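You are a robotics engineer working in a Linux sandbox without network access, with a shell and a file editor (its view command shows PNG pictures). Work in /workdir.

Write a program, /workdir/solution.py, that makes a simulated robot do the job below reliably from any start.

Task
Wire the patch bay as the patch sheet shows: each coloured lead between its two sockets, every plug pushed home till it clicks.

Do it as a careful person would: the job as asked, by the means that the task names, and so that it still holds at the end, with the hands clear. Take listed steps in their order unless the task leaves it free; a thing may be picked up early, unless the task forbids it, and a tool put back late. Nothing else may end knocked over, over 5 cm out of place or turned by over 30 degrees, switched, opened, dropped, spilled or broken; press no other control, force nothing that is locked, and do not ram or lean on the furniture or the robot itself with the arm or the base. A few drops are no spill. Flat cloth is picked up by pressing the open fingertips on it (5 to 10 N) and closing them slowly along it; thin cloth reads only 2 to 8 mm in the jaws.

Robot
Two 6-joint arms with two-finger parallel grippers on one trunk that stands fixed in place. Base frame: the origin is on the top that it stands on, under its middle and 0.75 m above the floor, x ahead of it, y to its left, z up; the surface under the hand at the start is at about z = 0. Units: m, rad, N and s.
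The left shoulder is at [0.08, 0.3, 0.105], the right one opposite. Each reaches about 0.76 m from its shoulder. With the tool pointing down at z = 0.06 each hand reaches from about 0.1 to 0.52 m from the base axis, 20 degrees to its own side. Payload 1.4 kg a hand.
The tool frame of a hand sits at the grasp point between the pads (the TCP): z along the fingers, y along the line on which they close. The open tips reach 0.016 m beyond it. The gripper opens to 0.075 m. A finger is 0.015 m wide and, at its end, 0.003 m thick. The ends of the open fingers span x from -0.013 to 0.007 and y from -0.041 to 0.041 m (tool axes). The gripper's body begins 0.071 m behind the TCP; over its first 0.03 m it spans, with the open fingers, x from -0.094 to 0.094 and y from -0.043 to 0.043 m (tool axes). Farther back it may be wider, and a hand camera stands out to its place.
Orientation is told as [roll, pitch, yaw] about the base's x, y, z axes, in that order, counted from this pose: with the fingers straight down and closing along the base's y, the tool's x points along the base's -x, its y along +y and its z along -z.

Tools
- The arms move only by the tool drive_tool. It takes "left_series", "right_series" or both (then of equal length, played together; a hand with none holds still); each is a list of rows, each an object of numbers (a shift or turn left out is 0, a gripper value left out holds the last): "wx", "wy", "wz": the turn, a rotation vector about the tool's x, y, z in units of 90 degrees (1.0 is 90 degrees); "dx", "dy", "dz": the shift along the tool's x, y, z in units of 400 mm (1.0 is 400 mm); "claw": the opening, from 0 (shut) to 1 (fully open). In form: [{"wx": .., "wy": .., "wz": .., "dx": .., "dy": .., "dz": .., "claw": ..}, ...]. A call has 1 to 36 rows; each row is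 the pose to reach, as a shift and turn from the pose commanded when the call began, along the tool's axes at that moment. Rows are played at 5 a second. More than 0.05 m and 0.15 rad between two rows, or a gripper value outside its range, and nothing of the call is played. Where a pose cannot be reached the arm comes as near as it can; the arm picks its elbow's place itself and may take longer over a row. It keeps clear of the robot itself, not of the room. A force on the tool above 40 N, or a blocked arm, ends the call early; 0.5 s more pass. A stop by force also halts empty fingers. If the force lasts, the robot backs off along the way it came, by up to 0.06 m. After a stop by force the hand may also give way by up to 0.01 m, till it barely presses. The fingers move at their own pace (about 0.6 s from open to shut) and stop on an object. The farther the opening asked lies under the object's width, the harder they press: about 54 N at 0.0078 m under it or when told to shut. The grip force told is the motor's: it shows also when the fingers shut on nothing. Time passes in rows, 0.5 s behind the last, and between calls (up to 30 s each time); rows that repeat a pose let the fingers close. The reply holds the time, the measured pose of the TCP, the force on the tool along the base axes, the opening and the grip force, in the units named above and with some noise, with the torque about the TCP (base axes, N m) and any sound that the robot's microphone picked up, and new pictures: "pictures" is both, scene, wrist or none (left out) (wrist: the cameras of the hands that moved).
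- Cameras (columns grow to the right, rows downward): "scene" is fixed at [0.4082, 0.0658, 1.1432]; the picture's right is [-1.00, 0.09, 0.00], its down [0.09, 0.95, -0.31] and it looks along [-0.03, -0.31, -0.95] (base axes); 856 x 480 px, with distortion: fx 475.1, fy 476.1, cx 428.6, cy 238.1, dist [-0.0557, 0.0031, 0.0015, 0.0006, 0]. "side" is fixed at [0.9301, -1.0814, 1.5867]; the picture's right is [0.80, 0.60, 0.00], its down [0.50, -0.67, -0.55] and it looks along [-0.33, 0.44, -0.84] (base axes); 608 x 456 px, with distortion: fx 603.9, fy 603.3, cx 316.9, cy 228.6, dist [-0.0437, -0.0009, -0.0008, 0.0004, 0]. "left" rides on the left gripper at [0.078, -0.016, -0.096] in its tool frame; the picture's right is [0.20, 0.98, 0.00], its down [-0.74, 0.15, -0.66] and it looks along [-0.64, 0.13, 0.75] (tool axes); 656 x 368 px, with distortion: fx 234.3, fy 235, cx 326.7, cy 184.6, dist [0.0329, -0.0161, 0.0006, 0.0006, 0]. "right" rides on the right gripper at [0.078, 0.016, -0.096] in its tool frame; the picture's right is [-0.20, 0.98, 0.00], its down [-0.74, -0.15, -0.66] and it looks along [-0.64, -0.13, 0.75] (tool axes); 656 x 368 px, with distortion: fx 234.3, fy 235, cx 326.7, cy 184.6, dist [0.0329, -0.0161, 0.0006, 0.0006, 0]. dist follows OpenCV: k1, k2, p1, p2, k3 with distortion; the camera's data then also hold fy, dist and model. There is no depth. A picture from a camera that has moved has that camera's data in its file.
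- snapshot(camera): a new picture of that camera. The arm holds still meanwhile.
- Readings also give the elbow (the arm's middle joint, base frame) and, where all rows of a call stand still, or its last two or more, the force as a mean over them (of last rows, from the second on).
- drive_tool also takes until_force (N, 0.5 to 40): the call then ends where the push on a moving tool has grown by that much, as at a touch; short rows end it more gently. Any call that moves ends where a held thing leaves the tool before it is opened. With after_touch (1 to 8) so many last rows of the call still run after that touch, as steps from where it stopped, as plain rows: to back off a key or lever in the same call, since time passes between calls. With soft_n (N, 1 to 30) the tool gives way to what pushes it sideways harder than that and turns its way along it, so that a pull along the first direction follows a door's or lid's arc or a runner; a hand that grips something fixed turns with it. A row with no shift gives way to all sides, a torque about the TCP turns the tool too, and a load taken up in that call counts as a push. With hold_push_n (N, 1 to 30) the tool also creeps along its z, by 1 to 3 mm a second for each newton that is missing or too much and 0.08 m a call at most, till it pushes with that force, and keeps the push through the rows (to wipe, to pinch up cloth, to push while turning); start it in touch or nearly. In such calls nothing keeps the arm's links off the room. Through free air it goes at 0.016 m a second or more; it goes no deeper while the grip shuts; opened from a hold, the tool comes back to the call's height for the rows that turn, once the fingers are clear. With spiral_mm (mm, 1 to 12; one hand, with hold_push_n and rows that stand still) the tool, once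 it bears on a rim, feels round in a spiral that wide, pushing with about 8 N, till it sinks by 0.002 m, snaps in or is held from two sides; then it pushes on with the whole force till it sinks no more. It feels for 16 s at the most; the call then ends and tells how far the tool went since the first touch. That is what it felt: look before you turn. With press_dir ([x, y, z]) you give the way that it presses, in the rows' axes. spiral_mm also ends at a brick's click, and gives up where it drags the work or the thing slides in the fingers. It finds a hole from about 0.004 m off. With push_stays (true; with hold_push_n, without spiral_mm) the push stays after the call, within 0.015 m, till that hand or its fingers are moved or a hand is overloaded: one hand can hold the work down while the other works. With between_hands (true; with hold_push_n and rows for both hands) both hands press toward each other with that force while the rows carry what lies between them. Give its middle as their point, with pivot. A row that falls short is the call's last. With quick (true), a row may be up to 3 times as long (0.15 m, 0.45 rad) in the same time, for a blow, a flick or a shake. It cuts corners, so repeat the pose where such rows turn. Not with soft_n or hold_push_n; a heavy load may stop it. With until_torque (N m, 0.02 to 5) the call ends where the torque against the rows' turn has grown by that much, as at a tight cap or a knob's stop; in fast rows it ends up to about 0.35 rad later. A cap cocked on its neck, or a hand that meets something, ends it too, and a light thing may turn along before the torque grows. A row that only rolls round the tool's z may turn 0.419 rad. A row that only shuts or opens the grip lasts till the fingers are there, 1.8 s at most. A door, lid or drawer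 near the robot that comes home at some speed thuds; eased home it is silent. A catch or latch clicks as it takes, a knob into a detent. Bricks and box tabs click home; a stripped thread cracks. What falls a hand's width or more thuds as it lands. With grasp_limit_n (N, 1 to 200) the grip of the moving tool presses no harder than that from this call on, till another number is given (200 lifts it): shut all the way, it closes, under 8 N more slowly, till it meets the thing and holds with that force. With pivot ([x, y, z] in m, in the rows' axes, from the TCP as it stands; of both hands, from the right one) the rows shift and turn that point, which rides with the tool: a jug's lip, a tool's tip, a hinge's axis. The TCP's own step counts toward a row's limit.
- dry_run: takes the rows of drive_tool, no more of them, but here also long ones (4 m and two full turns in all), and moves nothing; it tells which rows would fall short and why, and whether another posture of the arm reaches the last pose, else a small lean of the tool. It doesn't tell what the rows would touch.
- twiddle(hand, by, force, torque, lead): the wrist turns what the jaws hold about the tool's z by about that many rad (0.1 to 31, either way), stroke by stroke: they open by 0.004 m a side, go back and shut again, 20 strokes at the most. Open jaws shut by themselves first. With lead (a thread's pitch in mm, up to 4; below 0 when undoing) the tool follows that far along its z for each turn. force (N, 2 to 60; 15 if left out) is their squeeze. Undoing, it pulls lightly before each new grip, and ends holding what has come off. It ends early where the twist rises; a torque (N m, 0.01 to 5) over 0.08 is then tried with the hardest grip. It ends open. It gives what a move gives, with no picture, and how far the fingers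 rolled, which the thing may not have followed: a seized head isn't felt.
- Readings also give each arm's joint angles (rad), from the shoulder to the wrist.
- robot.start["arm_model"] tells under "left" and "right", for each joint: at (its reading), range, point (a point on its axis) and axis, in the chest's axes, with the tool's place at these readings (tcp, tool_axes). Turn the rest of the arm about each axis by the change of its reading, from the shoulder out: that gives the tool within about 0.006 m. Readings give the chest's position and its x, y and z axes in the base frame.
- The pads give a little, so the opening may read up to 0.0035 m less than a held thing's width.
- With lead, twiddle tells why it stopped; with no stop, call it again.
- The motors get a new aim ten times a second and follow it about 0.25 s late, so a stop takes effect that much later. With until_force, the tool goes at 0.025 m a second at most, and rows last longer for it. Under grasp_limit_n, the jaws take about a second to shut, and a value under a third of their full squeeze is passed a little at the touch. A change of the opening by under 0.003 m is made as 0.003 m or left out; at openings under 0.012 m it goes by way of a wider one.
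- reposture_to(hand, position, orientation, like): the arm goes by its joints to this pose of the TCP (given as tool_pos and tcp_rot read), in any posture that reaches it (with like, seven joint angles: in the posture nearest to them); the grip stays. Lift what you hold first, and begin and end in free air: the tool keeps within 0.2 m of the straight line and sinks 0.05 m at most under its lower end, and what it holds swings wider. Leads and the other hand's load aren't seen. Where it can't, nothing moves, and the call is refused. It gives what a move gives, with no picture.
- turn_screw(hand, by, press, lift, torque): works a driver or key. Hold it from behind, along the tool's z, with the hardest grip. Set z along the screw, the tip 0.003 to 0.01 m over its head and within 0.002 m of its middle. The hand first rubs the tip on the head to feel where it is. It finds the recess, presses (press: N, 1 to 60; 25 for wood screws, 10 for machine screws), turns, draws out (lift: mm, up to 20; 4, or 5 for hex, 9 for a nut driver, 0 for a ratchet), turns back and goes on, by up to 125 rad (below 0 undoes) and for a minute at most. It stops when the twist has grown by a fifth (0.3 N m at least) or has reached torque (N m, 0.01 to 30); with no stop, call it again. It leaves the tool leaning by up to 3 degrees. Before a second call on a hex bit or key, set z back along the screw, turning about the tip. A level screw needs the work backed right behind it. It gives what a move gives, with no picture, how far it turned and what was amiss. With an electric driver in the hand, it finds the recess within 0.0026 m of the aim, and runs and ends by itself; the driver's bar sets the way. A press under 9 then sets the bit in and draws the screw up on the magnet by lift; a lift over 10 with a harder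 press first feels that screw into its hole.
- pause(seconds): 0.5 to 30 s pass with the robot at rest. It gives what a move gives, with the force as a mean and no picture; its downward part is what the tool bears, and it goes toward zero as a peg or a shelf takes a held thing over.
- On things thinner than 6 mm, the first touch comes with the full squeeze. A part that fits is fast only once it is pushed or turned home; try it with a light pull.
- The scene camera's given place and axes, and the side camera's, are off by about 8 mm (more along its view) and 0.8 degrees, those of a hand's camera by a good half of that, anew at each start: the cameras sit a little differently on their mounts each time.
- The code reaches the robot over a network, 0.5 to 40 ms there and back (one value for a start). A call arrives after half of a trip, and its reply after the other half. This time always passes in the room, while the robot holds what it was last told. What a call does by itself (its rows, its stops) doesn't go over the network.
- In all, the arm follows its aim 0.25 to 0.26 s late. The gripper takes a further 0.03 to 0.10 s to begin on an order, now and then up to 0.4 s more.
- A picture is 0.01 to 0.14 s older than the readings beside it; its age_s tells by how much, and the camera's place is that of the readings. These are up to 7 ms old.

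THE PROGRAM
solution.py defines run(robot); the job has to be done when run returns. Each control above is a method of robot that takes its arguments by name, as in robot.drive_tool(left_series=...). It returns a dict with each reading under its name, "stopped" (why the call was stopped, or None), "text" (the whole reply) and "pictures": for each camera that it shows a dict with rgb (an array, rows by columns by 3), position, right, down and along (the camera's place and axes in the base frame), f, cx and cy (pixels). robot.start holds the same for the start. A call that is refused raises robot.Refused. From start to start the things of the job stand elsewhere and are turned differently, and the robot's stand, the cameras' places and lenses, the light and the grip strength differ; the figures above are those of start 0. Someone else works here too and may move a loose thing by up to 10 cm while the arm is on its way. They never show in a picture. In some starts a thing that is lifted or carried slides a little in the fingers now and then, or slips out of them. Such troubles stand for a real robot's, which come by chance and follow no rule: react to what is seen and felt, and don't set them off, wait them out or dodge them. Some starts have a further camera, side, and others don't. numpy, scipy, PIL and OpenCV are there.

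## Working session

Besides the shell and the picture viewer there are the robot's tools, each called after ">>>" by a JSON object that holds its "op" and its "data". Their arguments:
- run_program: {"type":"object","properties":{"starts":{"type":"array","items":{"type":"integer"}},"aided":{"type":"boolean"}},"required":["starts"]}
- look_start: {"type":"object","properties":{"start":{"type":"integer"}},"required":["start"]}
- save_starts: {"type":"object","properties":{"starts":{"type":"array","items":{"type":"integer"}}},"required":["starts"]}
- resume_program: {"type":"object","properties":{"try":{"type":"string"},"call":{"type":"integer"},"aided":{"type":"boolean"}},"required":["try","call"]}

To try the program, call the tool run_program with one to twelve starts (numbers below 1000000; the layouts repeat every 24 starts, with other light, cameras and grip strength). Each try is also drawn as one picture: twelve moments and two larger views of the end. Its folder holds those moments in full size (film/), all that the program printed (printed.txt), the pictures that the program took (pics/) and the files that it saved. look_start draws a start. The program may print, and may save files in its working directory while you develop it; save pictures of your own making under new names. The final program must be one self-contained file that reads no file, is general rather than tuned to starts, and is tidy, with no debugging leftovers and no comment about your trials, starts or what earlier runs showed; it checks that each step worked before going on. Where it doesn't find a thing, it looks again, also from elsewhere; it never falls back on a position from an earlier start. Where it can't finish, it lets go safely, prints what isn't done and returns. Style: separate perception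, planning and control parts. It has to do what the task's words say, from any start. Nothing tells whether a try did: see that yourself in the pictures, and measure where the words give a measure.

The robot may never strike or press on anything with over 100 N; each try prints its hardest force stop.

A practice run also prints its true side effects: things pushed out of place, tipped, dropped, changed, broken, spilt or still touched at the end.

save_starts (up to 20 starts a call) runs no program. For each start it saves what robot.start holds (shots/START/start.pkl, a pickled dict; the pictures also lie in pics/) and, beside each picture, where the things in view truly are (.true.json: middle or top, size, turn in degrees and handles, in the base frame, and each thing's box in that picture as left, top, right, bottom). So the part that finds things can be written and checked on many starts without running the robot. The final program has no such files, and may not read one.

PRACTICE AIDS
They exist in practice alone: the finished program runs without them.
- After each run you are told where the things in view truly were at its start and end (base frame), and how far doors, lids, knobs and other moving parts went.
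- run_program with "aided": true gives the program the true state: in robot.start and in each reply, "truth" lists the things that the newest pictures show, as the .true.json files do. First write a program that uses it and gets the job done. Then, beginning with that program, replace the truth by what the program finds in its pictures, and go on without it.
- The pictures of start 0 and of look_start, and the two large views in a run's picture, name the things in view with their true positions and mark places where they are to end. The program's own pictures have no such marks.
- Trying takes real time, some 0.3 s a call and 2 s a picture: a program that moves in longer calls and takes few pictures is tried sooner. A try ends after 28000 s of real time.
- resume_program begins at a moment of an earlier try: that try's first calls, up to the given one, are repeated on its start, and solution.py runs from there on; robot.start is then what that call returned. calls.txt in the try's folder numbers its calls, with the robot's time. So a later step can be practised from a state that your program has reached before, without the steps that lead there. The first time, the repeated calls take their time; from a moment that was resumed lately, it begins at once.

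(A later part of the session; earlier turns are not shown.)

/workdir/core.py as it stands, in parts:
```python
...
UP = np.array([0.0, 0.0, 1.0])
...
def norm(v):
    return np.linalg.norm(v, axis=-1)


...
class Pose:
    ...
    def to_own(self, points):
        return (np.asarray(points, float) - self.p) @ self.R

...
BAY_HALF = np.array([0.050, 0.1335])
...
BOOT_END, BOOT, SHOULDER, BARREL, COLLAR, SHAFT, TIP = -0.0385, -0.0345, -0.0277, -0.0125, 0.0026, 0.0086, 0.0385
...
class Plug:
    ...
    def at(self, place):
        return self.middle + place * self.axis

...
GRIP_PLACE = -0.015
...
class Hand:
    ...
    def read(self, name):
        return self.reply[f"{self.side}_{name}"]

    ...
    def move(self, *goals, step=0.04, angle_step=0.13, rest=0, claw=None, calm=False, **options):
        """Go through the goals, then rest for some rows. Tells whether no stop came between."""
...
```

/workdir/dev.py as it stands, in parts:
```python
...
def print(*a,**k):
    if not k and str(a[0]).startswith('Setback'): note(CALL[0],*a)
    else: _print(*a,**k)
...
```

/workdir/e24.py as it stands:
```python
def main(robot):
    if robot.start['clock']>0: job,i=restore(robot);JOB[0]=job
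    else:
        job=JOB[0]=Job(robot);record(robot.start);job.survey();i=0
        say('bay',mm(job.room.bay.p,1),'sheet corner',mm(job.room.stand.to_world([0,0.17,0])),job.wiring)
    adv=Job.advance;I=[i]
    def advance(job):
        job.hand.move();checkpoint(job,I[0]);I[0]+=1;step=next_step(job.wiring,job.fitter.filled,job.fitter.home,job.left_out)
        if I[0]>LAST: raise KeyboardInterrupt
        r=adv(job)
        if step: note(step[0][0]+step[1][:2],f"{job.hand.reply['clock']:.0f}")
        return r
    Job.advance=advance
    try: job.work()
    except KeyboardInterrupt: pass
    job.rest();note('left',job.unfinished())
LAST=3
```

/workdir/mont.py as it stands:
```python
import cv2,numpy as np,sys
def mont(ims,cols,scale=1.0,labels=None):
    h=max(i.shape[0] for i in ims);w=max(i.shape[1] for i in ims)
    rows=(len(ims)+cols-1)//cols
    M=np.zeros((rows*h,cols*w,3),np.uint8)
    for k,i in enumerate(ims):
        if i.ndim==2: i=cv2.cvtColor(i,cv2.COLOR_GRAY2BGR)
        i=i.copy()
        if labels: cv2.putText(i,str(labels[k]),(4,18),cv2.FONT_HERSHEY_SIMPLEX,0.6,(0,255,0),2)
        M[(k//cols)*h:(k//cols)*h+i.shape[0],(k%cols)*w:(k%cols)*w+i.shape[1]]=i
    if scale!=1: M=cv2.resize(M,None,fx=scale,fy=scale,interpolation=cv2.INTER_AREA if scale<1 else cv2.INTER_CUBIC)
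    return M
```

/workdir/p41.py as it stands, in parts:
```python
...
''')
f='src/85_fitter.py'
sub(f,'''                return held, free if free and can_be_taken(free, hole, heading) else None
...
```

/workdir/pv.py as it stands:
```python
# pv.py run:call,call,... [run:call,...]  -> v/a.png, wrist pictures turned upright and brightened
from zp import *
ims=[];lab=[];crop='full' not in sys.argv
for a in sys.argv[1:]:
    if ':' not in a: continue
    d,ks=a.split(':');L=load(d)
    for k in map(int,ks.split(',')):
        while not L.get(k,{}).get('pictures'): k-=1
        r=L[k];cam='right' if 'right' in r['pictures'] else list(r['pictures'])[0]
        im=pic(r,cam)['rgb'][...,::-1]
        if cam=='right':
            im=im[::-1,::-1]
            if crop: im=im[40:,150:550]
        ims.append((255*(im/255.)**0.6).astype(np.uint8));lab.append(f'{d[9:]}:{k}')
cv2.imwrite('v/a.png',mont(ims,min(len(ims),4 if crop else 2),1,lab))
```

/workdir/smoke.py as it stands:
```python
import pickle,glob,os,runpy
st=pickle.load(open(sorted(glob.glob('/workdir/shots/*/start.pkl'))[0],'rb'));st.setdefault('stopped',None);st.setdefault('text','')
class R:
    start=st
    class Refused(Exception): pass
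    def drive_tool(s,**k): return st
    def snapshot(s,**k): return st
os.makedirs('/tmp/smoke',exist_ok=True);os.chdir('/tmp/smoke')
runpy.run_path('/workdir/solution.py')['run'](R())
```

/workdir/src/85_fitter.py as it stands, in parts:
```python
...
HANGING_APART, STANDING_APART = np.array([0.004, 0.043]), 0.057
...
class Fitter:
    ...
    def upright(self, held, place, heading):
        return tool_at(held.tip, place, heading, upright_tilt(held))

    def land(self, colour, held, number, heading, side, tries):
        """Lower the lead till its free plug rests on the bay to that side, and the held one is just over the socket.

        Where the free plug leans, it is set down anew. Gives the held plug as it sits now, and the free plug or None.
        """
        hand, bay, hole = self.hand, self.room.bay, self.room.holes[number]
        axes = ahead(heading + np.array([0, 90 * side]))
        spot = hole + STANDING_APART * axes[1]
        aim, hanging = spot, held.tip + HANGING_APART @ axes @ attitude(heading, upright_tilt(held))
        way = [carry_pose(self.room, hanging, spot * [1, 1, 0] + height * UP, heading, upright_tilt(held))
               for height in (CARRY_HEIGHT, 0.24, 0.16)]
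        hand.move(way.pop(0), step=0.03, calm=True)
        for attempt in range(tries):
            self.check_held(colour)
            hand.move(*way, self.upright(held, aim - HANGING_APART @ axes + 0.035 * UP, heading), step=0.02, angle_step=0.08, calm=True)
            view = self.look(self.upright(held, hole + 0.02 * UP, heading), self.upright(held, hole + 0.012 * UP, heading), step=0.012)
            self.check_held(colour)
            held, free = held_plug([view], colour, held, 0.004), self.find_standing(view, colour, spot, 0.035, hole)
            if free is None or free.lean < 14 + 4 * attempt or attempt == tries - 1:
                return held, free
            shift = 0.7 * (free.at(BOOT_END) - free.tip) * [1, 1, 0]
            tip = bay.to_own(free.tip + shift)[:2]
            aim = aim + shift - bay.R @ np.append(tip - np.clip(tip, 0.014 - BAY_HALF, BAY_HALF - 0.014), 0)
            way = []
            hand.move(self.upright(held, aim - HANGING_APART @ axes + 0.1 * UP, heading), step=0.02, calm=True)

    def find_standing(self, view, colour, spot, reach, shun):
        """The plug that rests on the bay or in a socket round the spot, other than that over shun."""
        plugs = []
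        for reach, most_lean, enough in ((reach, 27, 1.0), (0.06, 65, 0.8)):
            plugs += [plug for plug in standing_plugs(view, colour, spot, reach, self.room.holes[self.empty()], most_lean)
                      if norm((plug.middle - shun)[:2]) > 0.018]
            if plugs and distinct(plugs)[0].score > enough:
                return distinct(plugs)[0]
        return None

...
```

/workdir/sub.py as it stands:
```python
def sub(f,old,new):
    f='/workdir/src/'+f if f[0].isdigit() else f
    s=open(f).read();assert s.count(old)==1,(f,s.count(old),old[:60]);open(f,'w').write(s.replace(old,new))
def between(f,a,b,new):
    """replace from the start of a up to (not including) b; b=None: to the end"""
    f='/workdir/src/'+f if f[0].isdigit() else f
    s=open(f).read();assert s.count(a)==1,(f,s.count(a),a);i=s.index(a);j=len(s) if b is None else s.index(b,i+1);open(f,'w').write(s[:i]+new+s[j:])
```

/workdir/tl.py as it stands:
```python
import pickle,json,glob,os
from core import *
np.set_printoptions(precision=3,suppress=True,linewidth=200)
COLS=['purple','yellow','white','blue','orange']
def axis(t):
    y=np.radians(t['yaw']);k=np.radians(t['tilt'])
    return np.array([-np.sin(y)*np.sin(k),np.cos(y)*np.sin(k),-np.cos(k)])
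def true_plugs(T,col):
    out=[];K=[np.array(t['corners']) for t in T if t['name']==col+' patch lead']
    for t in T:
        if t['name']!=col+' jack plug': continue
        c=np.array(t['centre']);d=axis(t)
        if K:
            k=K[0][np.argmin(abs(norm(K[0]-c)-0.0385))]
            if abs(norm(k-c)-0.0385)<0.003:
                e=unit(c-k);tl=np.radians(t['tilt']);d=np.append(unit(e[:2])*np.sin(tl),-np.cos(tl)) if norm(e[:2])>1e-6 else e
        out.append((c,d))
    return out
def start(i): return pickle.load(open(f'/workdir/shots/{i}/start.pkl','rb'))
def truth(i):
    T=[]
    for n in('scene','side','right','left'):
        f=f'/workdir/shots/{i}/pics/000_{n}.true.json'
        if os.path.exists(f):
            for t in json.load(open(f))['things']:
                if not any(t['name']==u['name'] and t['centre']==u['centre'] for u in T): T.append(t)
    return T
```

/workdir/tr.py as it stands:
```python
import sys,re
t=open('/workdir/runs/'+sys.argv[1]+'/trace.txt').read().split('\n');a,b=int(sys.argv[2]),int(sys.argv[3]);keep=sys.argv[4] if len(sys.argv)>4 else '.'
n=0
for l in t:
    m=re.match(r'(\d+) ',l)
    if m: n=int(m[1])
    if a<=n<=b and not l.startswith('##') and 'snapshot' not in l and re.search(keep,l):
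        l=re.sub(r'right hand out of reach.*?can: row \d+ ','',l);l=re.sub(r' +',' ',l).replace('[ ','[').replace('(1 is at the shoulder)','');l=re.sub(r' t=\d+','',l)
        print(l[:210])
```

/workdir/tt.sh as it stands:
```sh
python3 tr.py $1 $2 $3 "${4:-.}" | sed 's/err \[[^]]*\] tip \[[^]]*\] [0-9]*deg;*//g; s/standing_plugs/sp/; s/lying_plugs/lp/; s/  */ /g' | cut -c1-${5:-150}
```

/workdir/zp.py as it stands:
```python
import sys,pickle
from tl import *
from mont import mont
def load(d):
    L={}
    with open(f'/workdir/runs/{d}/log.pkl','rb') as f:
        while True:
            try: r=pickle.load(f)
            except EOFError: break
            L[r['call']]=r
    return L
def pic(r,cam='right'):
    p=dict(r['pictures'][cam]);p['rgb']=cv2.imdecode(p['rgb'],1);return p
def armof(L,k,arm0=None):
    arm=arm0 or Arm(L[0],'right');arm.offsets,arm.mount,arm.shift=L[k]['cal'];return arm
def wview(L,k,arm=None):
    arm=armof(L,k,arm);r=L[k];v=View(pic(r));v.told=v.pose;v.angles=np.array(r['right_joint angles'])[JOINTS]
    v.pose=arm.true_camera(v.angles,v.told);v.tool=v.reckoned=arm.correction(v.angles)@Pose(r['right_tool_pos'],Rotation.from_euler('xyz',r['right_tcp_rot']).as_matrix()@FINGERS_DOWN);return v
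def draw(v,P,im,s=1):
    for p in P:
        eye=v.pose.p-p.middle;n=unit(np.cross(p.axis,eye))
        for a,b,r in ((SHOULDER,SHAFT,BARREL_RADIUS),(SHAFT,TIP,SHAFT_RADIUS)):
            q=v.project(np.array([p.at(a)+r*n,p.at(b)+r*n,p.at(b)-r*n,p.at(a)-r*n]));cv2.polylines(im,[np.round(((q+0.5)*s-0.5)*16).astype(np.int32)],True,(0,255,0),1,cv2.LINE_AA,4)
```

View /workdir/v/a.png

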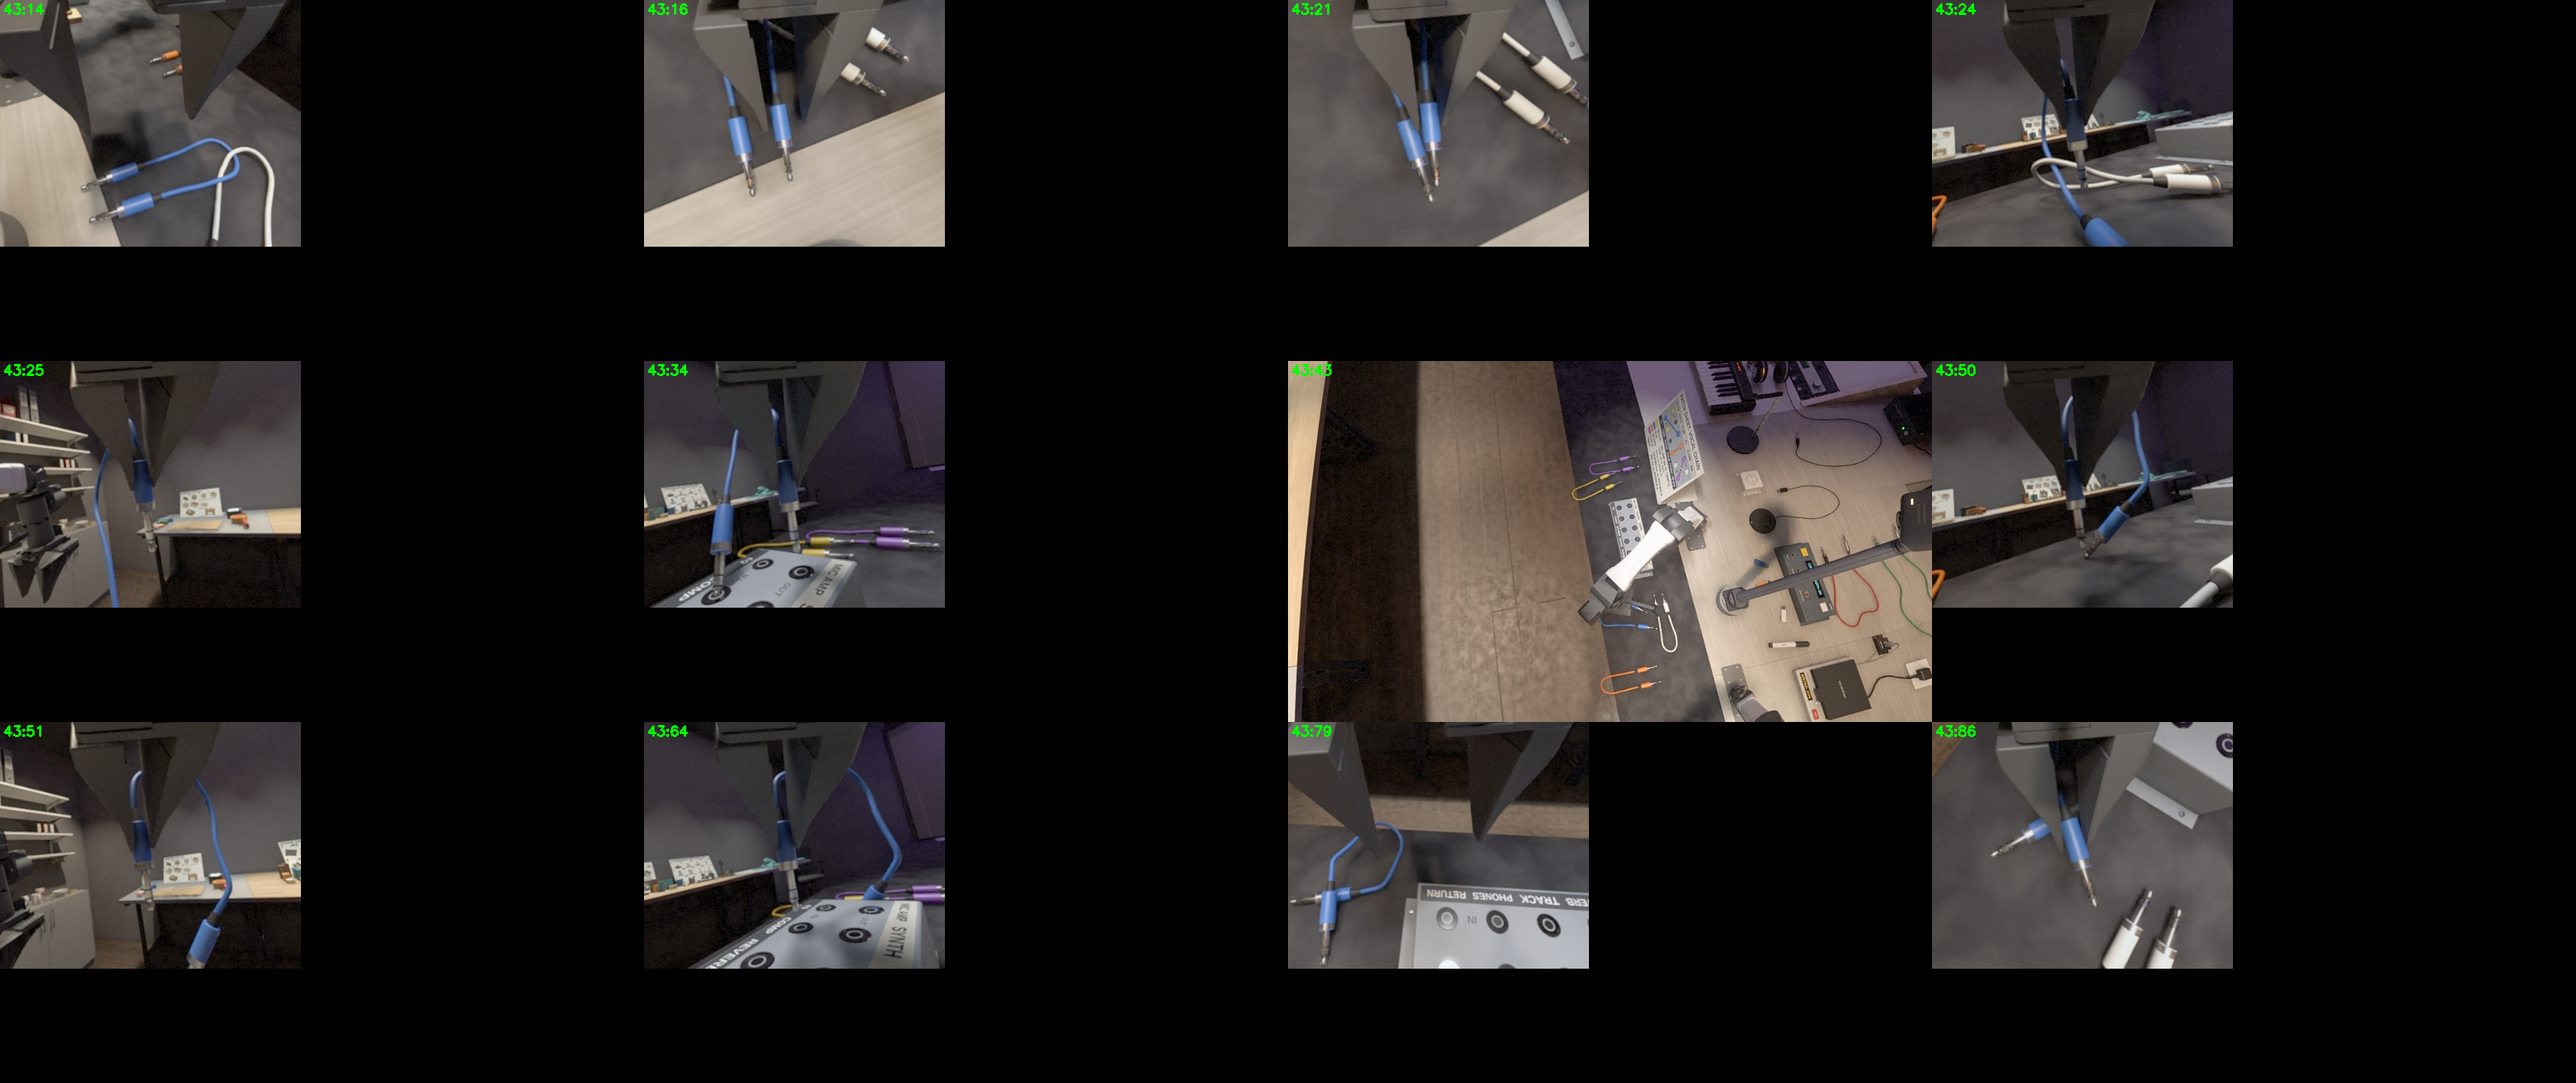

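```bash
cd /workdir && python3 - <<'E'
from zp import *
L=load('044_start43')
a=pic(L[14])['rgb'][...,::-1][::-1,::-1][190:368,230:560]
b=pic(L[24])['rgb'][...,::-1][::-1,::-1][190:368,230:560]
ims=[cv2.resize((255*(x/255.)**0.7).astype(np.uint8),None,fx=2.4,fy=2.4,interpolation=cv2.INTER_CUBIC) for x in (a,b)]
cv2.imwrite('v/a.png',np.hstack(ims))
E
sed -i 's/        while not L.get(k,{}).get(.pictures.): k-=1/        while "right" not in L.get(k,{}).get("pictures",{}): k-=1/' pv.py; python3 -c "import mujoco" ; sh tt.sh 044_start46 11 40 '^[0-9]|grasp|hanging|held|##|find_lead| lp' 150 | head -30
```

```text
11 p=[306 16 151] 45/20/-0 e=[1 -2 1] w=75.1 
13 take.find_lead p=[218 38 101] 15/-10/-0 e=[1 -2 1] w=75.1 
14 take.find_lead p=[217 38 102] 15/-10/-0 e=[1 -1 1] w=75.1 
 < find_lead ((P([179.6 4.3 7.2] [-0.84 -0.54 0. ] 0.96), P([153.4 45.7 7.2] [-0.87 -0.5 0. ] 0.90)), )
 grasp G([192 12 7] -0.015 0.0 24/-32)
15 take.pinch p=[192 12 69] 24/-20/-0 e=[0 -0 2] w=28.6 
16 take.pinch p=[191 11 30] 24/-28/-0 e=[-1 -1 1] w=28.6 
 grasp G([194 12 7] -0.015 0.0 22/-32)
17 take.pinch p=[194 12 8] 22/-32/-0 e=[-1 -0 3] w=28.6 
18 take.pinch p=[193 14 8] 22/-32/0 e=[-1 1 3] w=12.9 
19 stand_up.drag p=[235 -22 9] -10/-32/-0 e=[-0 0 -0] w=12.9 
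20 stand_up.swivel p=[235 -22 8] -10/-32/-0 e=[-1 0 -1] w=17.7 
21 stand_up.swivel p=[235 -22 11] -9/-33/0 e=[-0 0 1] w=17.7 
22 stand_up.swivel p=[233 -23 7] -9/-34/0 e=[0 -1 2] w=17.7 
23 stand_up.swivel p=[233 -23 8] -9/-34/0 e=[0 -1 2] w=12.2 
24 take.stand_up p=[218 -16 82] 50/56/-1 e=[-1 -1 -2] w=12.6 
 held th=57 [11.6 0.9 20.5] 0.57 tip [215.4 -17.6 25.9] lean 2.0 n 0 fix [0.0 0.0 0.0] T:[216 -18 62]/3 [205 3 38]/15
25 take.hoist p=[218 -18 389] 41/57/-1 e=[-0 -2 -3] w=12.6 
 hanging 0 T:[209 -15 368]/2 [213 -6 333]/19 [40 12 45]
26 set_in.land p=[276 -384 389] -43/57/-0 e=[-1 1 -2] w=12.2 
27 set_in.land p=[275 -384 135] -43/57/-1 e=[-1 0 -1] w=12.2 
28 set_in.land p=[269 -397 113] -43/57/-1 e=[-1 1 -1] w=12.2 
 held th=58 [11.8 0.7 19.6] 0.79 tip [266.5 -393.4 56.6] lean 1.6 n 2 fix [-0.6 0.5 -0.0] T:[267 -396 95]/1 [279 -392 76]/18
29 bring.set_in p=[269 -396 389] -44/58/-0 e=[-1 1 -2] w=12.2 
30 set_in.land p=[278 -384 389] -43/58/-1 e=[0 1 -2] w=12.2 
31 set_in.land p=[276 -385 135] -43/58/-1 e=[-1 0 -0] w=12.2 
32 set_in.land p=[269 -398 112] -43/58/-1 e=[-1 0 -1] w=12.2 
 held th=58 [12.1 0.6 19.7] 0.86 tip [266.0 -395.5 55.3] lean 1.2 n 2 fix [-1.2 0.5 -0.1] T:[268 -397 94]/0 [284 -396 81]/22
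33 bring.set_in p=[270 -398 389] -44/58/-0 e=[-0 -0 -2] w=12.2 
34 bring.lay_down p=[248 -50 225] 21/58/-1 e=[-1 -0 -1] w=12.6 
```

View /workdir/v/a.png

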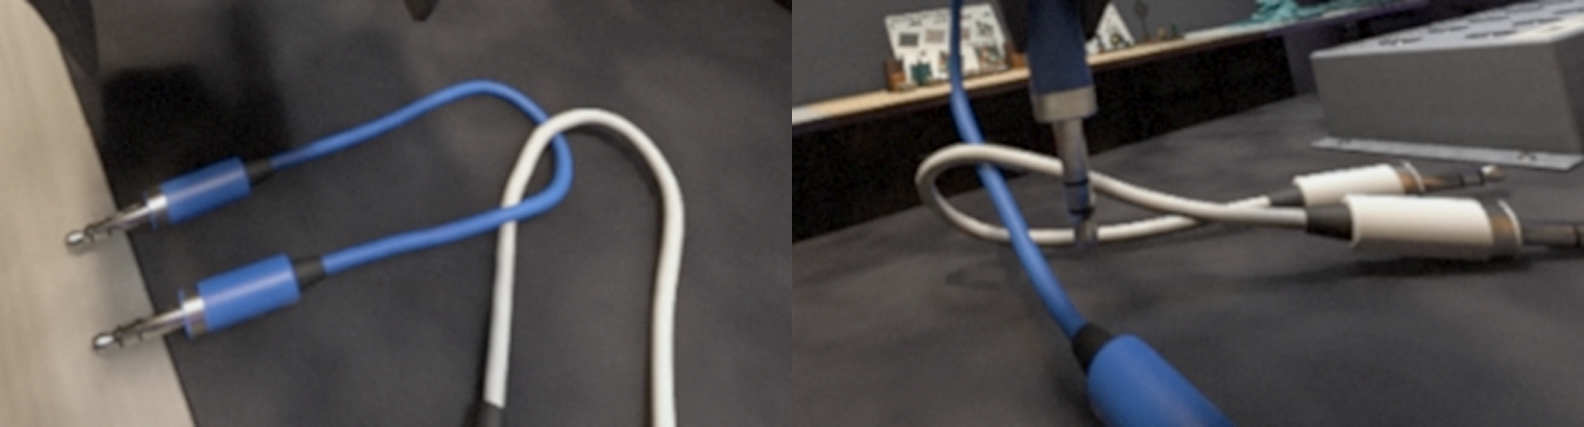

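```bash
cd /workdir && cat > t53.py <<'E'
import glob,re,sys,numpy as np
def ah(h): h=np.radians(h);return np.array([np.cos(h),np.sin(h),0])
def TT(l): return [(np.array(a.split(),float),int(b)) for a,b in re.findall(r'\[([-\d ]+)\]/(\d+)',l.split('T:')[1])] if 'T:' in l else []
rows=[]
for d in sorted(sum([glob.glob(f'runs/{p}*') for p in sys.argv[1:]],[])):
    try: T=open(d+'/trace.txt').read().split('\n')
    except: continue
    first=True;drags=0;last=None;lying=None;raised=None
    for l in T:
        m=re.match(r'(\d+) (\S*) t=\S+ p=\[(.*?)\] (-?\d+)/(-?\d+)/',l)
        if m:
            call,tag,p,h=m[1],m[2],np.array(m[3].split(),float),int(m[4])
            if tag.endswith('.drag'): drags+=1
            if tag=='take.stand_up' and last: raised=(last,(p,h),lying)
            last=(p,h)
        if l.startswith('CHECKPOINT'): first=True;drags=0
        if 'lying_plugs' in l and len(TT(l))==2: lying=TT(l)
        if l.startswith('     hanging') and len(TT(l))==2 and raised and raised[2]:
            P=sorted(TT(l),key=lambda x:-x[0][2]);v=P[1][0]-P[0][0]
            (p0,h0),(p1,h1),ly=raised;ly=sorted(ly,key=lambda x:np.linalg.norm(x[0]-p0));w=ly[1][0]-ly[0][0];s=np.sign(w@ah(h0+90))
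            mv=p1-(p0-53*ah(h0))
            if first: rows.append((d[6:].replace('start','')+':'+call,drags,w@ah(h0),s*w@ah(h0+90),mv@ah(h0),s*mv@ah(h0+90),s*(h1-h0),v@ah(h),s*v@ah(h+90),v[2],P[1][1]))
            first=False
X=np.array([r[1:] for r in rows]);print(len(X));np.set_printoptions(precision=2,suppress=True,linewidth=150)
print('cols drags Bahead Baside fwd toward swing');print(np.percentile(X,[2,10,50,90,98],axis=0))
A=np.column_stack([np.ones(len(X)),X[:,1],X[:,2]-48,X[:,3]-40,X[:,4],np.maximum(X[:,5],0),np.minimum(X[:,5],0)])
for j,n in zip(range(6,10),('ahead','aside','down','lean')):
    c=np.linalg.lstsq(A,X[:,j],rcond=None)[0];print(n,c,np.std(X[:,j]-A@c).round(1))
for r in rows:
    if r[8]<38 or r[7]>26 or not -112<r[9]<-80 or abs(r[6])>15: print(r[0],np.round(r[1:]).astype(int))
E
python3 t53.py 036 037 038 039 04
```

```text
134
cols drags Bahead Baside fwd toward swing
[[   0.    -13.5     6.89   17.59  -54.93  -60.34   -7.03   -5.58 -127.38    3.  ]
 [   0.    -10.51   24.2    28.78  -32.46  -35.9     2.26   33.77 -104.7     7.  ]
 [   1.      1.21   48.12   38.42   -7.33   -0.5    12.31   51.4   -94.     10.  ]
 [   1.     34.54   89.03   92.66   29.83   20.     22.95   58.57  -82.3    15.  ]
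 [   1.     54.65  102.11  123.54   63.54   40.     33.56   61.09  -46.24   34.68]]
ahead [13.18  0.13 -0.07  0.03  0.03 -0.07  0.09] 8.7
aside [47.08 -0.19  0.28 -0.04  0.01 -0.07 -0.02] 15.4
down [-95.41   0.07  -0.03  -0.03  -0.13   0.23  -0.05] 13.9
lean [11.81  0.13 -0.13 -0.03 -0.01  0.    0.02] 5.0
37_14:25 [   1   17  117   30   27   -1   22   59 -114    7]
37_14:105 [  1  43  91  33 -20 -60  17  45 -93  12]
37_14:170 [  1  -9  19  29  27  20   8  48 -93  12]
37_14:284 [  1  37  85  47 -40 -18   2  50 -88  10]
37_5:79 [  1  -3  66  57  -8  11  35  33 -66  14]
37_5:137 [  1  -4  82  26  30  19  24  58 -93   7]
37_5:197 [   1   20   57   40    0   31   13   60 -112    3]
39_25:71 [  0   2  48  39   0 -52  17  43 -89  13]
39_25:178 [   1   12   53   43  -10  -30   23   71 -108    4]
39_25:334 [  0  11   5  37 -24  -7  10 -25 -51  37]
39_25:459 [  0  11   6  37 -23  -4  23 -27 -67  36]
39_26:44 [  3   2  24  25 -32 -29  13  55 -90   8]
39_26:114 [  0   0  48  60 -19 -49  19  41 -91  14]
39_26:163 [   0    3   47   39   12    8    9   54 -113    6]
39_26:277 [  1  28  75  44 -11 -19  18  54 -92   9]
39_27:24 [  0   1  47  30 -23 -16  18  57 -98   8]
39_28:173 [   1  -10   26   25  -32   21    9   57 -100   10]
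39_28:303 [  1  53 101  29   2 -20  14  43 -95  13]
39_30:75 [  0   1  47  58  -7 -57  13  42 -89  13]
39_30:256 [  1  21  66  24 -31 -19  18  40 -93  13]
39_31:79 [  0   8  47  33  16 -38  16  50 -96   9]
39_31:153 [  1  -2  86  43   5  20   6  52 -94  10]
39_31:233 [  1 168  60  31 -22 -38  30  26 -69  34]
39_31:413 [  0 -49  46   3 -33 -38 -13  35 -97  25]
39_33:20 [  0  -1  48 137  65 -17  11  58 -96   8]
39_33:133 [  1   4  91  51  28  19   2  54 -94  10]
39_33:191 [  1   8  46  34 -20 -19   5  56 -97  10]
39_33:243 [  1  32  78  31 -26 -20   3  55 -91   9]
39_35:25 [  1  15  87  33 -20   1  -1  49 -80  11]
39_35:74 [  0   0  49  38  -4 -18  10  51 -88  10]
39_35:130 [  1  -9  20  28  -3  20  -2  65 -96   6]
39_35:180 [   0    5   79   37    7  -18   15   53 -101   11]
39_35:234 [  1  21  76  26 -32 -31  13  55 -91   8]
39_40:75 [  0   8  48  58 -15  16   6  43 -89  13]
39_40:130 [  0   2  48  37  19  26   9  54 -95  10]
39_40:234 [  1  32  78  48 -37 -19   4  52 -91   9]
39_41:20 [  0   1  48  77  -9  34   8  52 -95   9]
39_41:242 [  1  27  73  30 -25 -19   2  52 -86   9]
39_43:25 [   1    4   25   61   63   10   18   18 -124   19]
39_43:381 [  0   3  16 -37 -14 -99   2  52 -84  10]
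39_43:458 [  0   4  32  96 -20  -1  21  49 -78  13]
39_47:237 [  1   9  33  61  12   0  15 -53 -91   8]
42_25:179 [   1   11   54  163  -80    1   21   59 -115    1]
43_2401:26 [   1   47   93   99  -21    2   27   54 -105    8]
43_2401:182 [   1   10   55  182    4  -29   15   52 -125    3]
43_2405:94 [  0  -7  46  57  -5 -66  20  36 -56  15]
43_2405:152 [  1  -3  25  31 -23 -20  -1  43 -90  14]
43_2405:214 [  0  -1  54 101 -64  -3  25  33 -62  15]
43_2405:268 [  0   0  47  63   2 -19  -5  58 -93   9]
43_2407:25 [  1 -11  34  36   5  69   2  55 -94   8]
43_2407:129 [  1 -11  65  57 -24  40   8  59 -92   8]
43_2407:625 [  1  35  81  30 -25 -30  21  54 -94   9]
43_2408:127 [  1 -12  55  54 -33  20 -11  53 -91  11]
43_2408:180 [   0    0   47  117  -25  -43   15   46 -101   11]
43_2408:234 [  0  -8  47  35  17  16  16  54 -97  10]
43_2410:20 [  0  -7  48  58  24 -16   7  59 -97   8]
43_2410:189 [   0    2   47   96  -31  -28   16   49 -101    9]
43_2410:253 [  1  23  68  30 -25 -50   0  44 -88  13]
43_2412:76 [  0   0  49  38   8 -42   6  48 -88  11]
43_2412:186 [  1  12  54  40  -2  22  11  52 -96  10]
43_2413:25 [   1  -12   37   22   34   30   30   47 -106   10]
43_2413:160 [  1 -11  61  13 -16  21   0  61 -98   8]
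43_2413:216 [   0    0   48   39   11   35   18   46 -102   12]
43_2413:268 [  1  46  92  57  -5 -30 -11  55 -93   9]
43_2414:26 [   1   17  117   30   24    0   36   62 -100    3]
43_2414:136 [  1  62  90  28   5 -30   7  35 -94  13]
43_2414:253 [  1  38  82  46 -38 -20   1  48 -83   9]
43_2415:186 [  1 -11  33  58  19 -10  11  15 -37  16]
43_2419:25 [   1   -9    7   73   34  -10   32   21 -132   14]
43_2421:25 [  1   9  95  40   5  40  12  49 -95  10]
43_2421:121 [  0   1  48  61 -37  17  10  46 -94  13]
43_2421:177 [   0    7   47   39   -2   20   22   54 -101   10]
43_2421:232 [  1  30  76  20 -35 -61  14  53 -94   9]
43_2422:25 [  1   5  73  39  -9  20  36  10 -58  18]
44_2419:25 [   1   -9    3   74   34   -9   31   24 -132   15]
44_2419:75 [  1  39   9  39  12  10  33  45 -82  30]
44_2422:25 [  1   6  75  99 -22  20   6   7 -34  19]
44_43:25 [   1  -10   15   73   32  -10   12   26 -132   17]
44_43:51 [  0  46  53  35 -19  -7  26  39 -87  34]
44_43:95 [  2  23  22  30 -26 -10  23  37 -78  36]
44_46:25 [  1  -7  49  37   5  59   9   4 -35  19]
44_46:54 [   1   22   80   41    1  -40    3   60 -111    3]
```

```bash
cd /workdir && python3 pv.py 044_start46:14,21,24,25 044_start2422:14,21,24,25 043_start2405:90,93,94,214 043_start2415:179,182,185,186
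```

```text
(no output)
```

View /workdir/v/a.png

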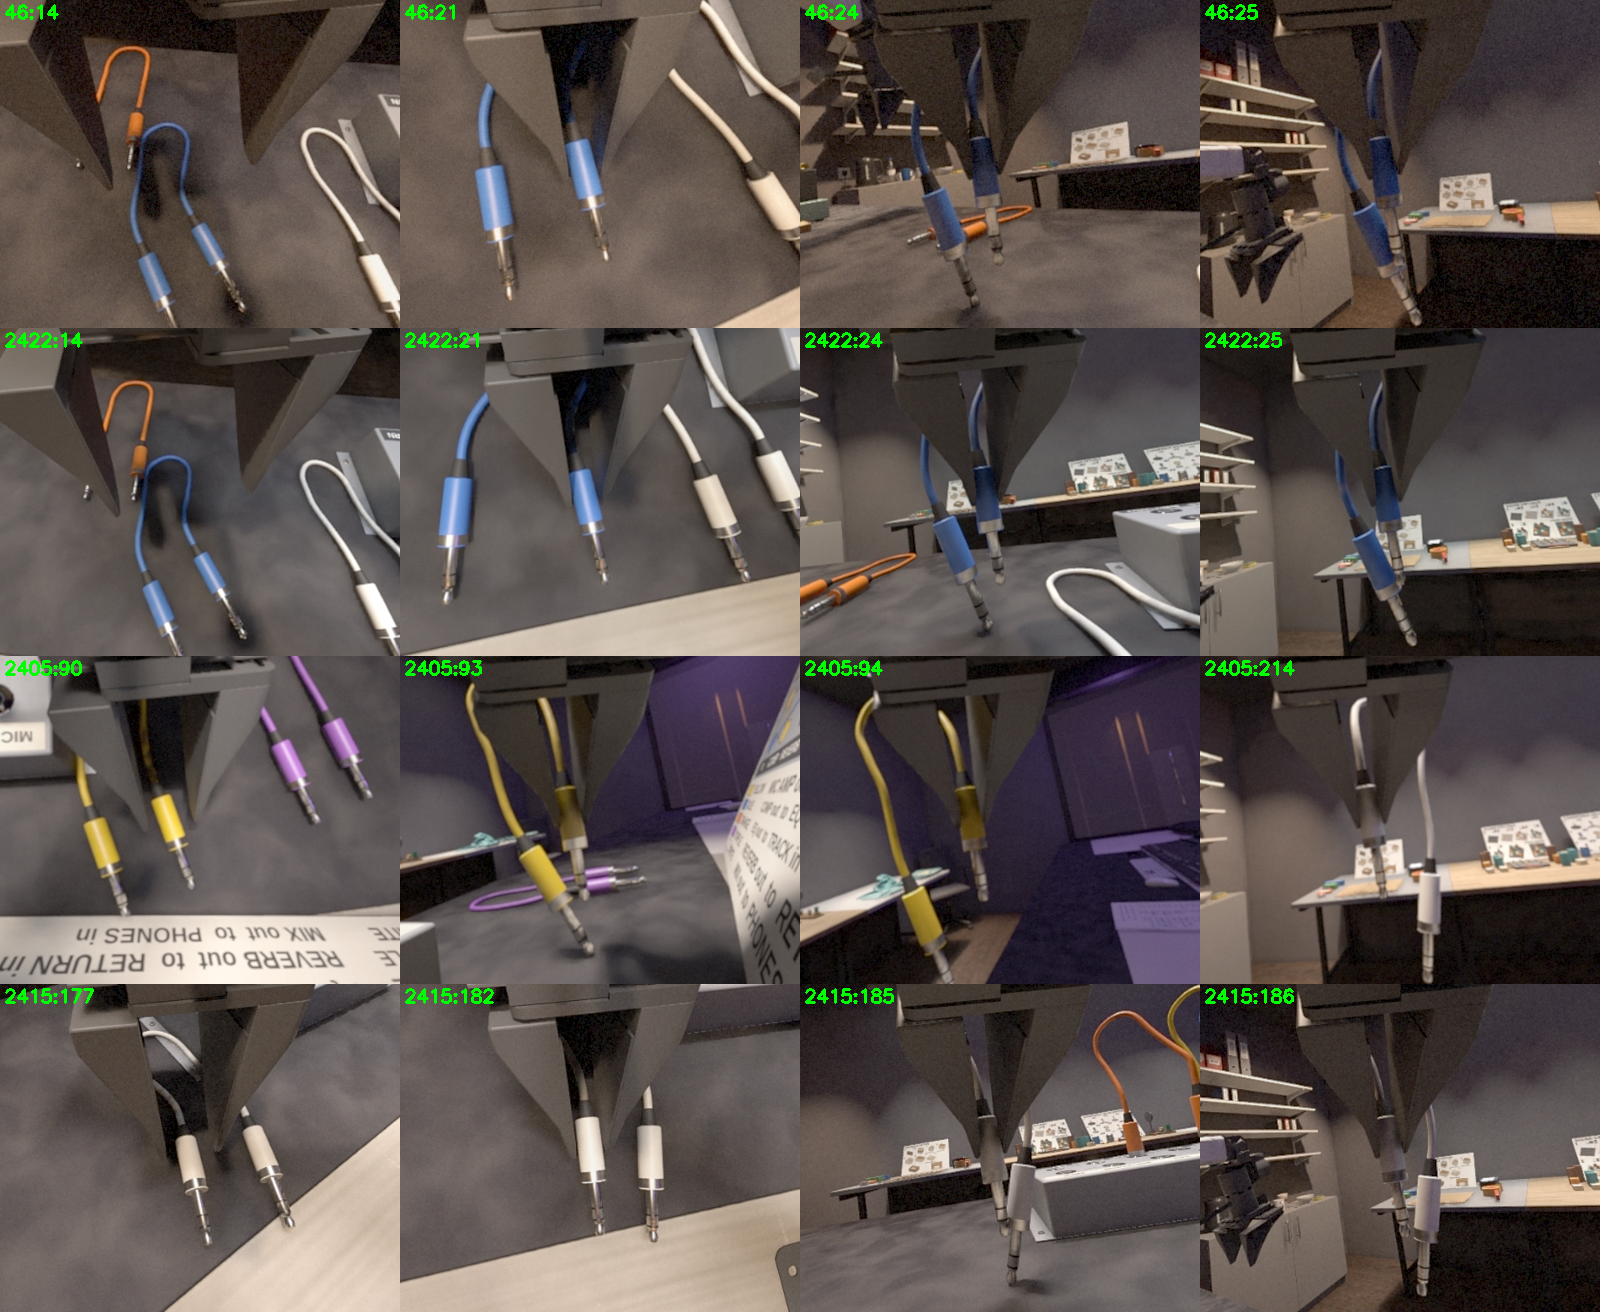

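```bash
cd /workdir && python3 - <<'E'
from sub import *
between('85_fitter.py','''            if free is None or free.lean < 14''','''    def find_standing(''','''            lack = 0.045 - norm((free.at(GRIP_PLACE) - hole)[:2]) if free else 0.025
            if attempt == tries - 1 or free and free.lean < 14 + 4 * attempt and lack < 0.008 + 0.003 * attempt:
                return held, free
            shift = max(lack, 0) * (axes[1] - 0.3 * axes[0])
            if free:
                shift += 0.7 * (free.at(BOOT_END) - free.tip) * [1, 1, 0]
                tip = bay.to_own(free.tip + shift)[:2]
                shift -= bay.R @ np.append(tip - np.clip(tip, 0.014 - BAY_HALF, BAY_HALF - 0.014), 0)
            aim, way = aim + shift, []
            hand.move(self.upright(held, aim - HANGING_APART @ axes + 0.125 * UP, heading), step=0.02, calm=True)

''')
sub('85_fitter.py','''        Where the free plug leans, it is set down anew.''','''        Where the free plug leans or is too near, it is set down anew.''')
E
sed -i 's/^LAST=3$/LAST=40/' e24.py; python3 build.py dev.py e24.py && timeout 500 python3 smoke.py | tail -3
```

```text
undefined: []
TROUBLE 11 the sockets could not be made out
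cpu 1
```

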